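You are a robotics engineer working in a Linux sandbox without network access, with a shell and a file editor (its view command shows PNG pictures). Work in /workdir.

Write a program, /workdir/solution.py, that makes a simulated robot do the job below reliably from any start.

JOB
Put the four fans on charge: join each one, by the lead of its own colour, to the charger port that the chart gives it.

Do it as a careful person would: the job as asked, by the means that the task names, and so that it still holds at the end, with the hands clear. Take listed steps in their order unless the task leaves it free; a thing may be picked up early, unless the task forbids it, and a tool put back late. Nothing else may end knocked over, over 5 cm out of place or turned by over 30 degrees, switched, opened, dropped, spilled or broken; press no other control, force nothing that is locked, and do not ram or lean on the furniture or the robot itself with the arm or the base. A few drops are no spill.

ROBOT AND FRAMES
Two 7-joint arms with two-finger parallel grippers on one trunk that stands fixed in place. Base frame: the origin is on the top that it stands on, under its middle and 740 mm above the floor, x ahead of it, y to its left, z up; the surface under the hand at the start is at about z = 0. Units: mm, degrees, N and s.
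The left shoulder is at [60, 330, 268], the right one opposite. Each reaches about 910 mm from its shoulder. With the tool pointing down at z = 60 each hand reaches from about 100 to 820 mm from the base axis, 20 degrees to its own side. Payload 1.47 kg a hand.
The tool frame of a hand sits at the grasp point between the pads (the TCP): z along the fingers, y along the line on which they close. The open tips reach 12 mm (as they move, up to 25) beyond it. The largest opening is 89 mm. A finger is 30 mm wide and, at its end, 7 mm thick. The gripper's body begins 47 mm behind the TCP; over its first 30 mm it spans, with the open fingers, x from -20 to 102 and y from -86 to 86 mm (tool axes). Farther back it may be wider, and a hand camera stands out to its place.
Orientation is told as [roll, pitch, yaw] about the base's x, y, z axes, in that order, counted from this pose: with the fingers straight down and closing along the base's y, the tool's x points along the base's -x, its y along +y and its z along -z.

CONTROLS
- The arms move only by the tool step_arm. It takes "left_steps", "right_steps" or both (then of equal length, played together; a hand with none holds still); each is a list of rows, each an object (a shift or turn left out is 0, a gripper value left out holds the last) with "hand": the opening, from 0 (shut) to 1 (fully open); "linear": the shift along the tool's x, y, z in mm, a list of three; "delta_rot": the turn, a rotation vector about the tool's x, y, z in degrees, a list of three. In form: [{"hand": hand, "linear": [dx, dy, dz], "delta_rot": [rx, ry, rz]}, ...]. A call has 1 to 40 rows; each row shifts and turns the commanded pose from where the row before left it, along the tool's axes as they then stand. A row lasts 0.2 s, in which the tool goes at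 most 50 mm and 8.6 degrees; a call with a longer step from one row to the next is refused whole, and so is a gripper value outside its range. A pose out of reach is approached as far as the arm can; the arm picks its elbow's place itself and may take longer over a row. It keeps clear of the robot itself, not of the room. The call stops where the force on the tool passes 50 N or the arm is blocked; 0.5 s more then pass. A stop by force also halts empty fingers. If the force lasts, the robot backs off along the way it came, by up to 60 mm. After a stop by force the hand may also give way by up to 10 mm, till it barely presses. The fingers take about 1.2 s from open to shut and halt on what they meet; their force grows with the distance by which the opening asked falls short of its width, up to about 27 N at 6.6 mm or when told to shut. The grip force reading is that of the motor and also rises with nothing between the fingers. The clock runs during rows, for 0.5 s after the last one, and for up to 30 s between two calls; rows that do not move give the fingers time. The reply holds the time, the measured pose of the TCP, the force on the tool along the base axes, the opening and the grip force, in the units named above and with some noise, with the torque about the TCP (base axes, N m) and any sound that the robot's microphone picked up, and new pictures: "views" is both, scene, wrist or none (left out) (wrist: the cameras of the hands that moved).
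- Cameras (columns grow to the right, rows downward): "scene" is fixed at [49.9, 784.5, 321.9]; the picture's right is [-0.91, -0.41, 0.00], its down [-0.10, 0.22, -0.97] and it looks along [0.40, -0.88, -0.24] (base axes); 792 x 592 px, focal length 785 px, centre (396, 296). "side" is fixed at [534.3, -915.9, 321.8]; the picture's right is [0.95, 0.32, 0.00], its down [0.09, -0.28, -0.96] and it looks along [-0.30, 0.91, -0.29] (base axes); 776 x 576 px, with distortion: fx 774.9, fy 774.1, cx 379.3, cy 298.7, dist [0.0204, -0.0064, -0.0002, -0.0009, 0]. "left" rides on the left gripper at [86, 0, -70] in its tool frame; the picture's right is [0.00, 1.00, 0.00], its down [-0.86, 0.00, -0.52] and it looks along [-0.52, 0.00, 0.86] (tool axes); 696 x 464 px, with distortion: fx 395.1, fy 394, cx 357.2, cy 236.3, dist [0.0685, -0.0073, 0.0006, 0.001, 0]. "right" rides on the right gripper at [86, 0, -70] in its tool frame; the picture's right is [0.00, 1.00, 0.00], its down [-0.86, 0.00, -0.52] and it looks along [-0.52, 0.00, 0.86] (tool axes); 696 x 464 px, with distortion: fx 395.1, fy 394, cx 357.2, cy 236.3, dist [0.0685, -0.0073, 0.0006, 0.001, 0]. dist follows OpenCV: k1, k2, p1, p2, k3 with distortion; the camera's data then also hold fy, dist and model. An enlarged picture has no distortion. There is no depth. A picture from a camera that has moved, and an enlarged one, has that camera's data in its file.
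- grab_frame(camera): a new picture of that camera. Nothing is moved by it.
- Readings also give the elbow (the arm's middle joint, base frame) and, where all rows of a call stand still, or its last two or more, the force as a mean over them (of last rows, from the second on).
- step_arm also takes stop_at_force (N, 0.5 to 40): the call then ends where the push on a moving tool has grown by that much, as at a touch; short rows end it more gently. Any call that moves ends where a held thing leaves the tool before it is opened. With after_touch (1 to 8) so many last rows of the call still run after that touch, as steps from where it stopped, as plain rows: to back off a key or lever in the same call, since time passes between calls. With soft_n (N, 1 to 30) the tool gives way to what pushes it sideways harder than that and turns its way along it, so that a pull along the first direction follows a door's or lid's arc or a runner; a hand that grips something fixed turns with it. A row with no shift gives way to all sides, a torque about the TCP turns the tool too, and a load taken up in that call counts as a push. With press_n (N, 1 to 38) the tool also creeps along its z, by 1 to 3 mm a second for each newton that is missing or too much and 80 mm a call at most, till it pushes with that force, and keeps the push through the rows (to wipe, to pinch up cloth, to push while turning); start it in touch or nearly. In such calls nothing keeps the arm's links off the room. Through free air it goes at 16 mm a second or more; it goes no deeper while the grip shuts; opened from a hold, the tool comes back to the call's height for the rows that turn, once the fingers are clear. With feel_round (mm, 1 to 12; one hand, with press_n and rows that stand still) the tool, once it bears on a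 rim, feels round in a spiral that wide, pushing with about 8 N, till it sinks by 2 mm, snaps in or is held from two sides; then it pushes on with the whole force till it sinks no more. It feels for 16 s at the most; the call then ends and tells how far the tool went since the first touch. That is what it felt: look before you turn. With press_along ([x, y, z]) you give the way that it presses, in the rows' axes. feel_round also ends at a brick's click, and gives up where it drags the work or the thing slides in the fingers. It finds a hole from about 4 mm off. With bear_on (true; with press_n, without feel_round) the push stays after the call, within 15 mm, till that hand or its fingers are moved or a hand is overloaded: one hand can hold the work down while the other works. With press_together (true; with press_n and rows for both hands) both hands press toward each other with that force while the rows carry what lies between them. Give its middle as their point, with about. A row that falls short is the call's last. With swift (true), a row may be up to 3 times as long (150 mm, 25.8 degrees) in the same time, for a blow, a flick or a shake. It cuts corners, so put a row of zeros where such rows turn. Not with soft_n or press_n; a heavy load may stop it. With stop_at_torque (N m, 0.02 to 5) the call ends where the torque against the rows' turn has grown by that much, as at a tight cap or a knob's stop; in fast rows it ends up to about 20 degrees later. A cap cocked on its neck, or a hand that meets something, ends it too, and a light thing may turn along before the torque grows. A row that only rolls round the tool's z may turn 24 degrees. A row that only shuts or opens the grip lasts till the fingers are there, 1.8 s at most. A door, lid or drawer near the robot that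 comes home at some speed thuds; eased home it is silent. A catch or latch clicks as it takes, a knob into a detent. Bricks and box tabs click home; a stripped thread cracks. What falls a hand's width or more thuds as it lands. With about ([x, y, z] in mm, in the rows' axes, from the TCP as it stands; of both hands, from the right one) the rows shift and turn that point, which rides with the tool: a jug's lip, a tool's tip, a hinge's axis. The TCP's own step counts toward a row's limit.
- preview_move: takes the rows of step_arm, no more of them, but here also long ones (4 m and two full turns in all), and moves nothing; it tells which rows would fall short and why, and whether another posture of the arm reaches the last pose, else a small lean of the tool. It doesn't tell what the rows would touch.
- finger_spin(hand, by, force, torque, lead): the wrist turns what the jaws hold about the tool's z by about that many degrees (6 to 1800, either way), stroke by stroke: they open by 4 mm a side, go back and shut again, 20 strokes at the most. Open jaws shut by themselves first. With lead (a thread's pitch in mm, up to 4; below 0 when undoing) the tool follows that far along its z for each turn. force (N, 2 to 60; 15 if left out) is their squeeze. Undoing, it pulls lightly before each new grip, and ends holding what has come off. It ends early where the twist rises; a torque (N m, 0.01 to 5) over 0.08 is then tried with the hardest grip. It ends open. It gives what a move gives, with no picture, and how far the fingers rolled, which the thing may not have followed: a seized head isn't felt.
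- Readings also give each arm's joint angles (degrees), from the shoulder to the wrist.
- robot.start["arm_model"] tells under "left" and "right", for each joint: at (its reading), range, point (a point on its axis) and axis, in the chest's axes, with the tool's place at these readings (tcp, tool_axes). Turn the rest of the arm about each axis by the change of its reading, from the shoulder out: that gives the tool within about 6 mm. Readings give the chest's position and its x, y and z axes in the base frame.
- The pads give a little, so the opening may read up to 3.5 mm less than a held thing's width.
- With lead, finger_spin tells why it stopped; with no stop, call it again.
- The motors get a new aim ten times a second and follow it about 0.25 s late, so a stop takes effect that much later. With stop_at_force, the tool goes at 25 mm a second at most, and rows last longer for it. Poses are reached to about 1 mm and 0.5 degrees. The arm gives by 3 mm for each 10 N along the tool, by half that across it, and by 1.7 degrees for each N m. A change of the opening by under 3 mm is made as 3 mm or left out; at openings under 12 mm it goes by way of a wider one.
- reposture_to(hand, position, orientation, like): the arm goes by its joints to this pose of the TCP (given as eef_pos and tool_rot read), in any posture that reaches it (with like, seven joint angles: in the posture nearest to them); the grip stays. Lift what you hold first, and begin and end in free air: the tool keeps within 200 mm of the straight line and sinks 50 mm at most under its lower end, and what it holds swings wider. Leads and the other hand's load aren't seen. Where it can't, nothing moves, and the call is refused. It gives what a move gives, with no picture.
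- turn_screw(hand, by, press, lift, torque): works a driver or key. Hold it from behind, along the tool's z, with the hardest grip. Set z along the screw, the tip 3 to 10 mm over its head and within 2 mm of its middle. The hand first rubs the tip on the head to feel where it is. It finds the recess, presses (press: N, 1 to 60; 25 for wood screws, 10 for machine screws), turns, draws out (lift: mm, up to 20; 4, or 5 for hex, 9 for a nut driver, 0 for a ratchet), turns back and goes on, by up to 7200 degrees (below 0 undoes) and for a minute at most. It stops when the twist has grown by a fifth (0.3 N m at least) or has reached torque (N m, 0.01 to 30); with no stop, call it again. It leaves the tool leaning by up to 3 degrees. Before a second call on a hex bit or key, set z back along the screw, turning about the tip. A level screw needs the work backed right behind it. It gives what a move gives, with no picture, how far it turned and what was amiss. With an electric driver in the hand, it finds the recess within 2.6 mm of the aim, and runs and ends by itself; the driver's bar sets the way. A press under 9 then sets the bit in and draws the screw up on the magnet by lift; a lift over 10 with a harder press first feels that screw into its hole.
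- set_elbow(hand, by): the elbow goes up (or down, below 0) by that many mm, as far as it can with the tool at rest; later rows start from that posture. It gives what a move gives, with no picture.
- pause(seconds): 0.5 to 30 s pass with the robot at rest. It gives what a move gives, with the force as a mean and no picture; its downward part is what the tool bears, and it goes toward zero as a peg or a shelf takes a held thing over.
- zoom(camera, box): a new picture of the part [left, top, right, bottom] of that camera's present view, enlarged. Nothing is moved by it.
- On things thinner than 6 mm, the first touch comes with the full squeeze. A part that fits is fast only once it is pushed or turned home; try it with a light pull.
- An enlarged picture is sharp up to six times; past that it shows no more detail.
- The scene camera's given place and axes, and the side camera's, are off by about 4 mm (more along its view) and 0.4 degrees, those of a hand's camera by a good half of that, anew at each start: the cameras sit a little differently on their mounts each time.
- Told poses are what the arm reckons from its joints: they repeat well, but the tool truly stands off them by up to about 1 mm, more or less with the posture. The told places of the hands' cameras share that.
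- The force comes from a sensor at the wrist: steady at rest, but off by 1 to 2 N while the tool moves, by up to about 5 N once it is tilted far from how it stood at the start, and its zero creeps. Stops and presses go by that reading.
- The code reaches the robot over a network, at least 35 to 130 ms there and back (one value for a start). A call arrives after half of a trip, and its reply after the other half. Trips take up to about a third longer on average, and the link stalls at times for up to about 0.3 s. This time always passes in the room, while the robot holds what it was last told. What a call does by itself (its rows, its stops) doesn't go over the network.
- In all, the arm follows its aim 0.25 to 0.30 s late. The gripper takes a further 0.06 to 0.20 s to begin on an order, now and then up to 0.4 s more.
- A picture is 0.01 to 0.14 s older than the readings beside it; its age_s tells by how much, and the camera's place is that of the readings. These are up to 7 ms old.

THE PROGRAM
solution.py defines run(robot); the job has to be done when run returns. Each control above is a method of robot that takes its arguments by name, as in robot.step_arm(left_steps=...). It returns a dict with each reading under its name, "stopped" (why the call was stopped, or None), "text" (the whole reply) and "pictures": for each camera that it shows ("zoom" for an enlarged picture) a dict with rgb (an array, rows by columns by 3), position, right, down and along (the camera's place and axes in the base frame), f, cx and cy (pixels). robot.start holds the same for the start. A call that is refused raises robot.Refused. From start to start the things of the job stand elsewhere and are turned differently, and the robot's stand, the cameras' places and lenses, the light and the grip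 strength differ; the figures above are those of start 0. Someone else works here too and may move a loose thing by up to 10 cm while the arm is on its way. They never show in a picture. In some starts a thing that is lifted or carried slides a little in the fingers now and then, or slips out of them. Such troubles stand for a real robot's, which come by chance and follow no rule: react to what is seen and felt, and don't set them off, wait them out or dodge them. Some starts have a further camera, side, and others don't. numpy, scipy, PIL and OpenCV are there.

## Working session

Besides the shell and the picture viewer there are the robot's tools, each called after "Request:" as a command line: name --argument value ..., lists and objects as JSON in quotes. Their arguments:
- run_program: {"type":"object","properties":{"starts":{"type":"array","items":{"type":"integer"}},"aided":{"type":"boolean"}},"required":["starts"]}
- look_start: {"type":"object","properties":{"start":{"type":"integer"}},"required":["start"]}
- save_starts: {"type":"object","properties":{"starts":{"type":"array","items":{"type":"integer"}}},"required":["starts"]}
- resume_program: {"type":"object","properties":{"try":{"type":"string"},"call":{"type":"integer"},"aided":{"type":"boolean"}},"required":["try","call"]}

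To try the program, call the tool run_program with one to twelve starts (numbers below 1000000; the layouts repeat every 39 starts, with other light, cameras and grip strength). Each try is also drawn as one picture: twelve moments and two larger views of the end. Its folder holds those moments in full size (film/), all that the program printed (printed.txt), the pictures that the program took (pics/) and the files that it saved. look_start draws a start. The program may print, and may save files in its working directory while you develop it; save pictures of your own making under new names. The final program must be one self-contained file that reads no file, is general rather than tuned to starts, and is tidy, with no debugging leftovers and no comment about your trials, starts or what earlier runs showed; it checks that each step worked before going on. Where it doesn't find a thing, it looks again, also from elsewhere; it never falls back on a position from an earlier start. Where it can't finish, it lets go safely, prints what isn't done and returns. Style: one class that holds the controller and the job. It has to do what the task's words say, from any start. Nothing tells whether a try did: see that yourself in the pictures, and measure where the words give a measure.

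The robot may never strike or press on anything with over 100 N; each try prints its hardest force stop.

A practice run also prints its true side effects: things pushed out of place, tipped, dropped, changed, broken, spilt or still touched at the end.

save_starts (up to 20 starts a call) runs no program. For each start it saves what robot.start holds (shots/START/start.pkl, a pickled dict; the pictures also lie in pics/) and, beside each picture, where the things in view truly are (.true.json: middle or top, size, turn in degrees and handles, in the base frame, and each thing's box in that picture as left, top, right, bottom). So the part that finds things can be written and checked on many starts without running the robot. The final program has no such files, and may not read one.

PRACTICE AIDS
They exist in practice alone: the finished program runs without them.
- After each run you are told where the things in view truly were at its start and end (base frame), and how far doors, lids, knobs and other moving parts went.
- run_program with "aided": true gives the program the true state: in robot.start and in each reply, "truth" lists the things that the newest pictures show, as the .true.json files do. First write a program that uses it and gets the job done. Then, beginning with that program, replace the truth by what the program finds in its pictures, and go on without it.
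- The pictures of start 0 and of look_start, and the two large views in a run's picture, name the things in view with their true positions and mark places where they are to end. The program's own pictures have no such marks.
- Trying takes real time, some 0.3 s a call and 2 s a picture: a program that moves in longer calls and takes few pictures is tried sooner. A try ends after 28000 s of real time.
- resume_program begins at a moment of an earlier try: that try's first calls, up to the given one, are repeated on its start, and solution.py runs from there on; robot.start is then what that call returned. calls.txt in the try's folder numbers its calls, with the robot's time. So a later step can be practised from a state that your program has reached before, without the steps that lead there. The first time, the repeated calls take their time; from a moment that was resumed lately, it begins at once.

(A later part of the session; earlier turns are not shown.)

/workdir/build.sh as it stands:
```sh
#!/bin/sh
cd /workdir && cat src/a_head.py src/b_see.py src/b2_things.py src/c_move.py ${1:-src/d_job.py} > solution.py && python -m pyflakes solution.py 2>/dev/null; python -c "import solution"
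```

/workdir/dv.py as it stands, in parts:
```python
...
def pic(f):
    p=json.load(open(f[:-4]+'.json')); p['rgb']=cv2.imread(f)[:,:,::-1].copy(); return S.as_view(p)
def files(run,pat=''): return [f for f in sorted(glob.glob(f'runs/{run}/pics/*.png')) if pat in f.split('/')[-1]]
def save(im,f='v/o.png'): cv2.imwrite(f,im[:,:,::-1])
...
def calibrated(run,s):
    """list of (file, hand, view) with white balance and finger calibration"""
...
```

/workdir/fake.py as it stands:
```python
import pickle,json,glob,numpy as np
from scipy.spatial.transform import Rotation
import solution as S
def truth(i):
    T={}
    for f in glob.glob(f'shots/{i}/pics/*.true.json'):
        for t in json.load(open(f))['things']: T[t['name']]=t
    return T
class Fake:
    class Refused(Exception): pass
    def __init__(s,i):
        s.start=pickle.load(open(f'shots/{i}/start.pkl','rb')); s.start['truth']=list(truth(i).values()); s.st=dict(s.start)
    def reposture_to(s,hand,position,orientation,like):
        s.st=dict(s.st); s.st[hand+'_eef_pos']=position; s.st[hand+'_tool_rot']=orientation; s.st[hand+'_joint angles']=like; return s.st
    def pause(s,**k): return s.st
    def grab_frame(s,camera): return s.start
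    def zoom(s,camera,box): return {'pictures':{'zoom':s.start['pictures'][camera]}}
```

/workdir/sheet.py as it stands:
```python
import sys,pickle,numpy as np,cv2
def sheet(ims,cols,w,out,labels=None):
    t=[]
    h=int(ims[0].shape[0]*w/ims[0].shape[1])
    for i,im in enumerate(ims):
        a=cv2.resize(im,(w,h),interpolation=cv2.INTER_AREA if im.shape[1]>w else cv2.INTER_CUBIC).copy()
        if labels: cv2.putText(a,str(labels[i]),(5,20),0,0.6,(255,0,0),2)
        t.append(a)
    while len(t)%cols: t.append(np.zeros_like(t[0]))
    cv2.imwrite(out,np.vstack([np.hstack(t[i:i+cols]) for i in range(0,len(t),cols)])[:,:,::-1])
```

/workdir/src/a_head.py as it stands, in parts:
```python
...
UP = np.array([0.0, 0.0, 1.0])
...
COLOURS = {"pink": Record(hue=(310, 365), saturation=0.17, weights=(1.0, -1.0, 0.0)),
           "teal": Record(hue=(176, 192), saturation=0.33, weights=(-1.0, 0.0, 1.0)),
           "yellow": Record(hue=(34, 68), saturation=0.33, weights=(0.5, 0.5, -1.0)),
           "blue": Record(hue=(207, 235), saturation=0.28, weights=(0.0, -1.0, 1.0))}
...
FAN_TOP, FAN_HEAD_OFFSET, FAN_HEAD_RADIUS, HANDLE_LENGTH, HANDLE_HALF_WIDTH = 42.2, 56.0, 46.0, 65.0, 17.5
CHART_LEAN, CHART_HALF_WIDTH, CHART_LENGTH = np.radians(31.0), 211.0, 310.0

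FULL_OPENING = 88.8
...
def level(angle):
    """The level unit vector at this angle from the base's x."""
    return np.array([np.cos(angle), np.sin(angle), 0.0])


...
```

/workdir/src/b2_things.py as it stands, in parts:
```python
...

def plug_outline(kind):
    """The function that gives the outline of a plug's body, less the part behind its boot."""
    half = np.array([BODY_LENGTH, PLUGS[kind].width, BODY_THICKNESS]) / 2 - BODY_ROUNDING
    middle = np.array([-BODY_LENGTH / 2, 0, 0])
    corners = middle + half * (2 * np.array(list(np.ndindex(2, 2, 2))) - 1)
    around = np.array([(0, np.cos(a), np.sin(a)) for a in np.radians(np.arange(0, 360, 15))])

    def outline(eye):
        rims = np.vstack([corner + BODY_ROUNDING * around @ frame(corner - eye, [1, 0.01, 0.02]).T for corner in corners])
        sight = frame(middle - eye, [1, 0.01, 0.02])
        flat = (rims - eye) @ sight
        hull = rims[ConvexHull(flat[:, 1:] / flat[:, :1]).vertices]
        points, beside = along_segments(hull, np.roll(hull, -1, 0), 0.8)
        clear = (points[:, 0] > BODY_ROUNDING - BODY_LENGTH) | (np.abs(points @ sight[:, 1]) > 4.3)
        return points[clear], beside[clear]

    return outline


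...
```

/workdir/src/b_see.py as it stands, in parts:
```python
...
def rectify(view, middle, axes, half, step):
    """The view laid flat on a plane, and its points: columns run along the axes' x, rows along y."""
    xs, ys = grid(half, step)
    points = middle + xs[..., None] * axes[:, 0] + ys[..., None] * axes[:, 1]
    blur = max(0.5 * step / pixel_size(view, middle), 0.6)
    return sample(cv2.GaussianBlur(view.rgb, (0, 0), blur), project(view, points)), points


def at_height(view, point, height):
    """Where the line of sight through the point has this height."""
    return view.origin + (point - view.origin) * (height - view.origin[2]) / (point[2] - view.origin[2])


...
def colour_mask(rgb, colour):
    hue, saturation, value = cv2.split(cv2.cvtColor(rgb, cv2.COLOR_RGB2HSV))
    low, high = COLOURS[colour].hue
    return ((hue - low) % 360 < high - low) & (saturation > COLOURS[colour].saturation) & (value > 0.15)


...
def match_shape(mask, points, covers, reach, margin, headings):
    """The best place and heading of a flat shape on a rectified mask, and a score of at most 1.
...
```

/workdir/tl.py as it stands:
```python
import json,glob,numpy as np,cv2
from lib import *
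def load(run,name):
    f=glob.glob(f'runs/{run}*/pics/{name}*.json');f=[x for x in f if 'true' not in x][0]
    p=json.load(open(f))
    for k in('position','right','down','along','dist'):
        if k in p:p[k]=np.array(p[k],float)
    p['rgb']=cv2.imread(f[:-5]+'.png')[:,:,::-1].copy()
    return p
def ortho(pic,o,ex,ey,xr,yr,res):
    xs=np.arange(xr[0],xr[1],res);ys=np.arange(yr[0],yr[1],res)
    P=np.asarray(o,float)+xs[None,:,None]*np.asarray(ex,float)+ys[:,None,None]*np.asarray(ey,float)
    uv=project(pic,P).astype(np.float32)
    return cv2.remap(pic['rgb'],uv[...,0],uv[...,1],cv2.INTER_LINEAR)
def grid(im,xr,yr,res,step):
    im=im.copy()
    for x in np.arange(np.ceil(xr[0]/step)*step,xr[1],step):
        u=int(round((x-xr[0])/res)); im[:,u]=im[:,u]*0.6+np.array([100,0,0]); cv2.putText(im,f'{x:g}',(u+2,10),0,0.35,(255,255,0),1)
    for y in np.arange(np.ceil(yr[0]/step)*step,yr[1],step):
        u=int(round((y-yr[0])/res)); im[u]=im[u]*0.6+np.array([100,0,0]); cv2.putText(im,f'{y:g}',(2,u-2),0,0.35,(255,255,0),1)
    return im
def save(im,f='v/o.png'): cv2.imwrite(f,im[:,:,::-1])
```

View /workdir/v/o.png

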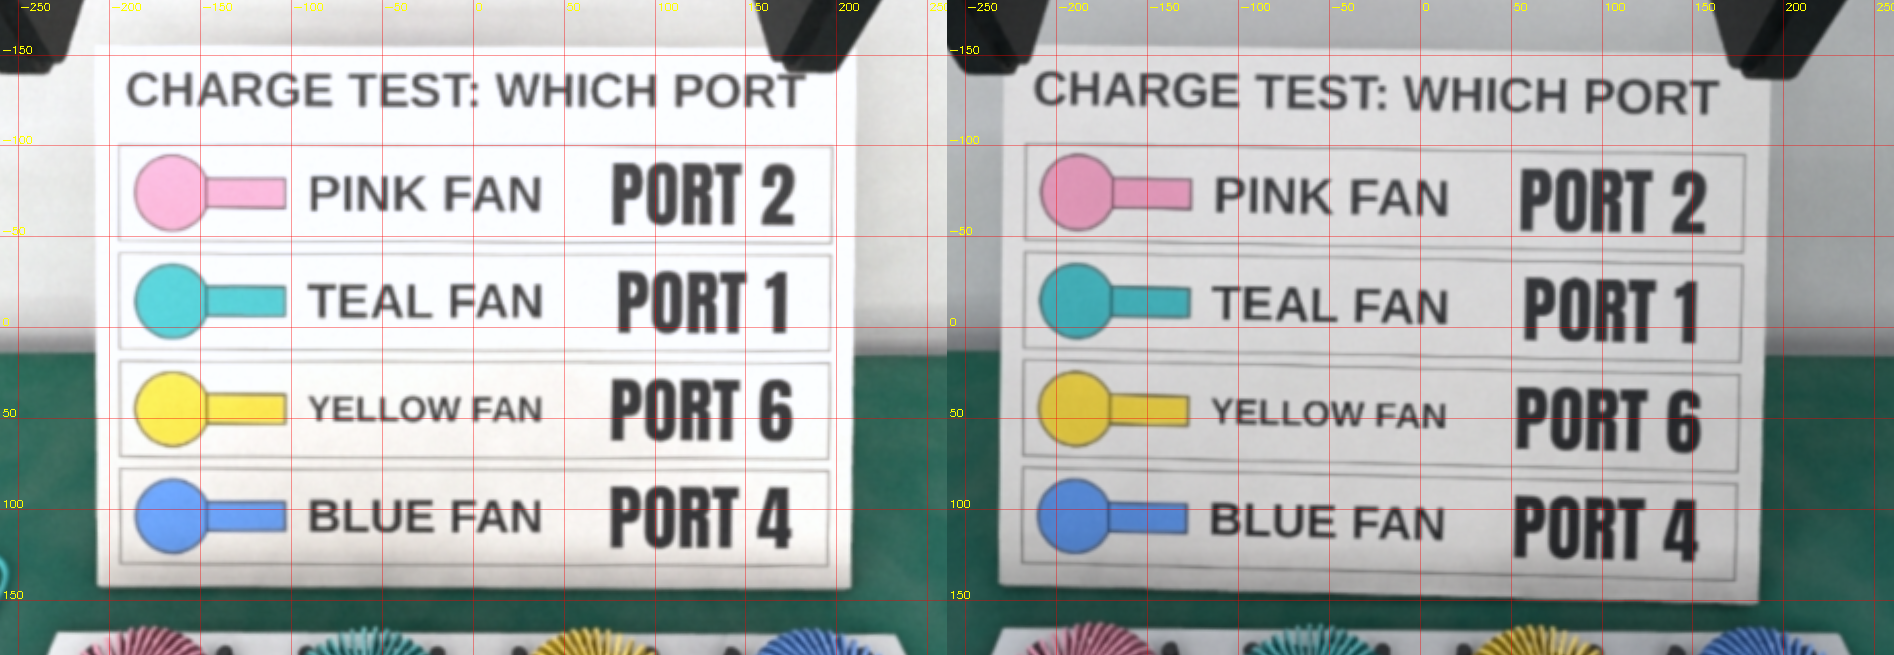

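```bash
cd /workdir && python - <<'E'
s=open('src/a_head.py').read()
s=s.replace('''CHART_LEAN, CHART_HALF_WIDTH, CHART_LENGTH = np.radians(31.0), 211.0, 310.0
''','''# The chart leans back; its rows are counted up from its foot, their icons left of its middle.
CHART_LEAN, CHART_HALF_WIDTH, CHART_LENGTH = np.radians(31.0), 211.0, 310.0
CHART_ROWS, ICON_OFFSET, DIGIT_HEIGHT = (51.5, 110.5, 170.0, 229.0), 166.0, 34.0
DIGITS = {1: "...### .##### ###### ..#### ..#### ..#### ..#### ..#### ..#### ..####",
          2: ".####. ###### ##..## ....## ...##. ..###. .###.. ###... ###### ######",
          3: ".####. ###### ##..## ....## ..###. ..#### ....## ##..## ###### .####.",
          4: "..###. ..###. .####. .####. .#.##. ##.##. ###### ###### ...##. ...##.",
          5: "###### ###### ##.... #####. ###### ....## ....## ##..## ###### .####.",
          6: ".####. ###### ##..## ##.... #####. ###### ##..## ##..## ###### .####."}
''')
open('src/a_head.py','w').write(s)
s=open('src/b2_things.py').read()
s=s.replace('''def plug_outline(kind):''','''def chart_axes(heading):
    """The axes of a chart that leans back towards the heading: x to the right, y down its face."""
    up = level(heading) * np.sin(CHART_LEAN) + UP * np.cos(CHART_LEAN)
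    right = np.cross(level(heading), UP)
    return np.stack([right, -up, np.cross(up, right)], 1)


def read_digit(ink):
    """The digit that the mask is most like, and how well they agree."""
    def blurred(mask):
        return cv2.GaussianBlur(cv2.resize(np.float32(mask), (18, 30), interpolation=cv2.INTER_AREA), (0, 0), 1.2).ravel()

    likeness = {digit: np.corrcoef(blurred(ink), blurred([[c == "#" for c in row] for row in rows.split()]))[0, 1]
                for digit, rows in DIGITS.items()}
    digit = max(likeness, key=likeness.get)
    GLYPHS.append((digit, ink, likeness))  # DEBUG
    return digit, likeness[digit]


GLYPHS = []  # DEBUG
def last_glyph(view, middle, axes):
    """The mask of the last large glyph in a row of the chart and its height over the row's middle."""
    step = 0.6
    grey = rectify(view, middle + axes[:, 0] * 125, axes, (78, 26), step)[0].mean(-1)
    ink = grey < (np.percentile(grey, 8) + np.percentile(grey, 80)) / 2
    _, labels, stats, _ = cv2.connectedComponentsWithStats(ink.astype(np.uint8))
    glyphs = [(left, top, wide, tall, label) for label, (left, top, wide, tall, _) in enumerate(stats)
              if label and abs(tall * step - DIGIT_HEIGHT) < 5 and wide * step > 7 and 0 < top < len(ink) - tall]
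    if len(glyphs) < 2 or max(glyphs)[2] * step > 0.8 * DIGIT_HEIGHT or max(glyphs)[0] * step < 95:
        return None
    left, top, wide, tall, label = max(glyphs)
    return labels[top:top + tall, left:left + wide] == label, (len(ink) / 2 - top - tall / 2) * step


def read_chart(view, foot, heading):
    """The chart near this foot and heading: its true ones and each colour's port; or None."""
    def icon_covers(x, y):
        return (np.hypot(x, y) < 20) | ((x > 0) & (x < 63) & (np.abs(y) < 8))

    axes = chart_axes(heading)
    for _ in range(3):
        flat, points = rectify(view, foot - axes[:, 1] * CHART_LENGTH / 2, axes, (380, 260), 1.5)
        icons = {colour: match_shape(colour_mask(flat, colour), points, icon_covers, 65, 6, [0]) for colour in COLOURS}
        rows = dict(zip(sorted(icons, key=lambda colour: icons[colour].place[2]), CHART_ROWS))
        feet = np.array([at_height(view, icons[colour].place, row * np.cos(CHART_LEAN)) + axes[:, 1] * row
                         for colour, row in rows.items()])
        corner = np.median(feet, 0)
        foot = corner + axes[:, 0] * ICON_OFFSET
    if min(icon.score for icon in icons.values()) < 0.5 or np.abs(feet - corner).max() > 25:
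        return None
    middle = corner - axes[:, 1] * np.mean(CHART_ROWS)
    readings = []
    for heading in heading + np.radians(np.arange(-24, 25, 1.5)):
        axes = chart_axes(heading)
        foot = middle + axes @ [ICON_OFFSET, np.mean(CHART_ROWS), 0]
        glyphs = [last_glyph(view, foot - axes[:, 1] * row, axes) for row in rows.values()]
        if None not in glyphs:
            ports, likeness = zip(*(read_digit(ink) for ink, _ in glyphs))
            if min(likeness) > 0.6 and len(set(ports)) == len(ports):
                readings.append(Record(foot=foot, heading=heading, ports=dict(zip(rows, ports)),
                                       misfit=np.abs([rise for _, rise in glyphs]).sum()))
    return min(readings, key=lambda reading: reading.misfit, default=None)


def plug_outline(kind):''')
open('src/b2_things.py','w').write(s)
E
./build.sh exp1.py
cat > m12.py <<'E'
from dv import *
import time
for s in (0,2,6,8,16,21,24):
    T=truth(s); V=calibrated(f'008_start{s}',s)
    L=[v for v in V if 'left' in v[0]]; v=L[2][2]
    f=T['pink hand fan']['centre']; x0,yc=f[0]-10,f[1]-159
    for off in ([0,0,0],[60,-50,0],[-40,60,0]):
        t=time.time(); r=S.read_chart(v,np.array([x0+133,yc,0])+off,0.1*np.sign(off[1]))
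        print(s,r and (r.foot-[x0,0,0],round(np.degrees(r.heading),1),list(r.ports.values()),round(r.misfit,1)),(T.get('port chart') or {}).get('centre'),(T.get('port chart') or {}).get('yaw'),round(time.time()-t,1))
for d in (1,2,4,6):
    G=[g for g in S.GLYPHS if g[0]==d]
    m=np.mean([cv2.resize(np.float32(g[1]),(6,10),interpolation=cv2.INTER_AREA) for g in G],0)
    print(d,' '.join(''.join('#' if x>.55 else '.' for x in r) for r in m),np.min([g[2][d] for g in G]).round(2),np.max([list(g[2].values()) for g in G],0))
from PIL import Image,ImageDraw,ImageFont
for sw in (2,4,6):
  o=[]
  for d in range(1,7):
    im=Image.new('L',(150,150)); ImageDraw.Draw(im).text((20,10),str(d),font=ImageFont.load_default(100),fill=255,stroke_width=sw); a=np.array(im.crop(im.getbbox()))>128
    o.append(S.read_digit(a))
  print([(a,round(float(b),2)) for a,b in o])
E
python m12.py
```

```text
0 (array([128.5 , -25.91,   0.  ]), np.float64(0.0), [4, 6, 1, 2], np.float64(2.4)) None None 2.2
0 (array([127.76, -23.78,   0.  ]), np.float64(-1.2), [4, 6, 1, 2], np.float64(9.0)) None None 2.1
0 (array([124.8 , -26.26,   0.  ]), np.float64(-0.3), [4, 6, 1, 2], np.float64(9.6)) None None 2.1
2 (array([135.15,  73.81,   0.  ]), np.float64(0.0), [4, 6, 1, 2], np.float64(2.7)) None None 1.8
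2 (array([137.49,  73.3 ,   0.  ]), np.float64(0.3), [4, 6, 1, 2], np.float64(11.4)) None None 1.8
2 (array([132.37,  73.23,   0.  ]), np.float64(-0.3), [4, 6, 1, 2], np.float64(6.3)) None None 1.8
6 (array([127.75,  55.22,   0.  ]), np.float64(1.5), [4, 6, 1, 2], np.float64(3.3)) None None 1.8
6 (array([126.46,  56.77,   0.  ]), np.float64(0.3), [4, 6, 1, 2], np.float64(10.2)) None None 1.8
6 (array([124.62,  54.82,   0.  ]), np.float64(1.2), [4, 6, 1, 2], np.float64(8.1)) None None 1.8
8 (array([134.92, -48.82,   0.  ]), np.float64(0.0), [4, 6, 1, 2], np.float64(1.2)) None None 1.9
8 (array([138.31, -47.67,   0.  ]), np.float64(0.3), [4, 6, 1, 2], np.float64(10.5)) None None 2.2
8 (array([132.18, -47.94,   0.  ]), np.float64(-0.3), [4, 6, 1, 2], np.float64(9.9)) None None 2.0
16 (array([127.83, -24.67,   0.  ]), np.float64(-1.5), [4, 6, 1, 2], np.float64(1.2)) [515.0, -28.0, 133.0] -91.0 1.9
16 (array([126.78, -22.39,   0.  ]), np.float64(-2.7), [4, 6, 1, 2], np.float64(11.7)) [515.0, -28.0, 133.0] -91.0 1.8
16 (array([124.49, -25.49,   0.  ]), np.float64(-1.8), [4, 6, 1, 2], np.float64(9.6)) [515.0, -28.0, 133.0] -91.0 2.0
21 (array([128.27,  35.18,   0.  ]), np.float64(0.0), [4, 6, 1, 2], np.float64(7.5)) None None 2.0
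21 (array([131.27,  34.97,   0.  ]), np.float64(0.3), [4, 6, 1, 2], np.float64(3.0)) None None 2.0
21 (array([129.71,  33.52,   0.  ]), np.float64(1.2), [4, 6, 1, 2], np.float64(6.9)) None None 2.1
24 (array([ 132.31, -100.33,   -0.  ]), np.float64(0.0), [4, 6, 1, 2], np.float64(2.7)) [671.0, -100.0, 133.0] -90.0 2.2
24 (array([130.91, -98.05,  -0.  ]), np.float64(-1.2), [4, 6, 1, 2], np.float64(11.1)) [671.0, -100.0, 133.0] -90.0 1.9
24 (array([ 129.18, -100.17,   -0.  ]), np.float64(-0.3), [4, 6, 1, 2], np.float64(7.5)) [671.0, -100.0, 133.0] -90.0 2.1
1 ...### ###### ###### ..#### ..#### ..#### ..#### ..#### ..#### ..#### 0.9 [ 0.97  0.24  0.46  0.36  0.1  -0.19]
2 .####. ###### ##..## ##..## ...### ..###. ..##.. .##... ###### ###### 0.82 [ 0.28  0.9   0.47 -0.03  0.05  0.  ]
4 ..###. ..###. .####. .####. .#.##. ##.##. ##.### ###### ...### ...##. 0.78 [ 0.43 -0.09  0.04  0.92 -0.09  0.08]
6 .####. ###### ##..## ##.... #####. ###### ##..## ##..## ###### .####. 0.87 [-0.08  0.03  0.39  0.3   0.42  0.93]
[(1, 0.69), (2, 0.82), (3, 0.9), (4, 0.82), (5, 0.79), (6, 0.69)]
[(1, 0.77), (2, 0.84), (3, 0.86), (4, 0.84), (5, 0.73), (6, 0.64)]
[(1, 0.82), (2, 0.78), (3, 0.74), (4, 0.84), (6, 0.59), (6, 0.51)]
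```

```bash
cd /workdir && python - <<'E'
s=open('src/a_head.py').read()
s=s.replace('"...### .##### ###### ..####','"...### ###### ###### ..####').replace('".####. ###### ##..## ....## ...##. ..###. .###.. ###... ###### ######"','".####. ###### ##..## ##..## ...### ..###. ..##.. .##... ###### ######"')
open('src/a_head.py','w').write(s)
E
cat > m13.py <<'E'
from dv import *
from tl import grid
ims=[]
fs=files('006_start0','side')+files('005_start0','zoom')+files('004_start0','zoom')
print([f[5:8]+f[-13:-4] for f in fs])
for f,y in [('shots/0/pics/000_side.png',-209),('shots/0/pics/000_scene.png',109)]:
    v=pic(f)
    ax=np.stack([[1,0,0],[0,0,-1],[0,1,0]],1)*1.
    flat,P=S.rectify(v,np.array([432,y,30.]),ax,(120,50),0.15)
    ims.append(grid((np.clip(flat,0,1)*255).astype(np.uint8),(-120,120),(-80,20),0.15,10))
save(np.vstack(ims))
E
ls shots/0/pics; python m13.py; grep -n "hand\|way\|def \|ins" runs/006_start0/solution.py | tail -30
```

```text
000_left.json
000_left.png
000_left.true.json
000_right.json
000_right.png
000_right.true.json
000_scene.json
000_scene.png
000_scene.true.json
000_side.json
000_side.png
000_side.true.json
['006/000_side', '006/014_side', '006/018_side', '006/029_side', '006/047_side', '006/051_side', '006/070_side', '006/088_side', '006/092_side', '006/109_side', '006/127_side', '006/131_side', '006/147_side', '006/153_side', '005/010_zoom', '005/013_zoom', '005/015_zoom', '005/019_zoom', '005/020_zoom', '005/022_zoom', '005/025_zoom', '005/027_zoom', '005/043_zoom', '005/045_zoom', '004/006_zoom', '004/007_zoom', '004/010_zoom', '004/011_zoom', '004/013_zoom', '004/017_zoom', '004/019_zoom', '004/022_zoom', '004/024_zoom', '004/026_zoom', '004/029_zoom', '004/032_zoom', '004/033_zoom', '004/036_zoom', '004/037_zoom', '004/039_zoom', '004/040_zoom',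 '004/043_zoom', '004/044_zoom', '004/045_zoom']
4:def rot_of(rpy): return Rot.from_euler('xyz',rpy,degrees=True).as_matrix()@R0
5:def rpy_of(R): return Rot.from_matrix(R@R0).as_euler('xyz',degrees=True)
7:    def __init__(s,robot):
9:    def pose(s,h): return np.array(s.st[h+'_eef_pos']),rot_of(s.st[h+'_tool_rot'])
10:    def rows(s,p0,Ra,p1,Rb,step=40,turn=7.5,hand=None):
16:            if hand is not None: d['hand']=hand
19:    def call(s,name,**k):
23:    def move(s,h,p,R=None,step=40,turn=7.5,hand=None,**k):
26:        rows=s.rows(p0,Ra,np.array(p,float),R,step,turn,hand)
32:    def grip(s,h,w,n=1):
33:        r=s.call('step_arm',**{h+'_steps':[{'hand':w}]*n})
36:    def shot(s,h): return s.call('grab_frame',camera=h)['pictures'][h]
37:    def zoom_at(s,h,pic,P,half):
43:def project(pic,P):
50:def grasp_pose(F,d,n,a,s=20.5,clear=1.0):
58:    def __init__(s,model,chest=(0,0,268.)):
65:    def fk(s,q):
75:    def ik(s,p,R,q,it=60):
85:def show(r,h): print('  ',r['time'],r[h+'_eef_pos'],r[h+'_tool_rot'],r[h+'_force'],r[h+'_grip_width'],r[h+'_joint angles'],str(r['stopped'])[:80],[l for l in r['text'].split('\n') if not l.startswith(('left','right','chest','time'))])
86:def run(robot):
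90:    def best(h,p,R,near=None,neg=False):
97:    def go(h,q):
99:        r=b.call('reposture_to',hand=h,position=t.tolist(),orientation=rpy_of(R).tolist(),like=np.degrees(q).tolist());show(r,h)
100:    def qn(h): return np.radians(b.st[h+'_joint angles'])
101:    def plug(name):
105:    def job(h,colour,size,P,way,a=38):
118:        p2,R2=grasp_pose(P,[0,0,-1],[way,0,0],a,s)
```

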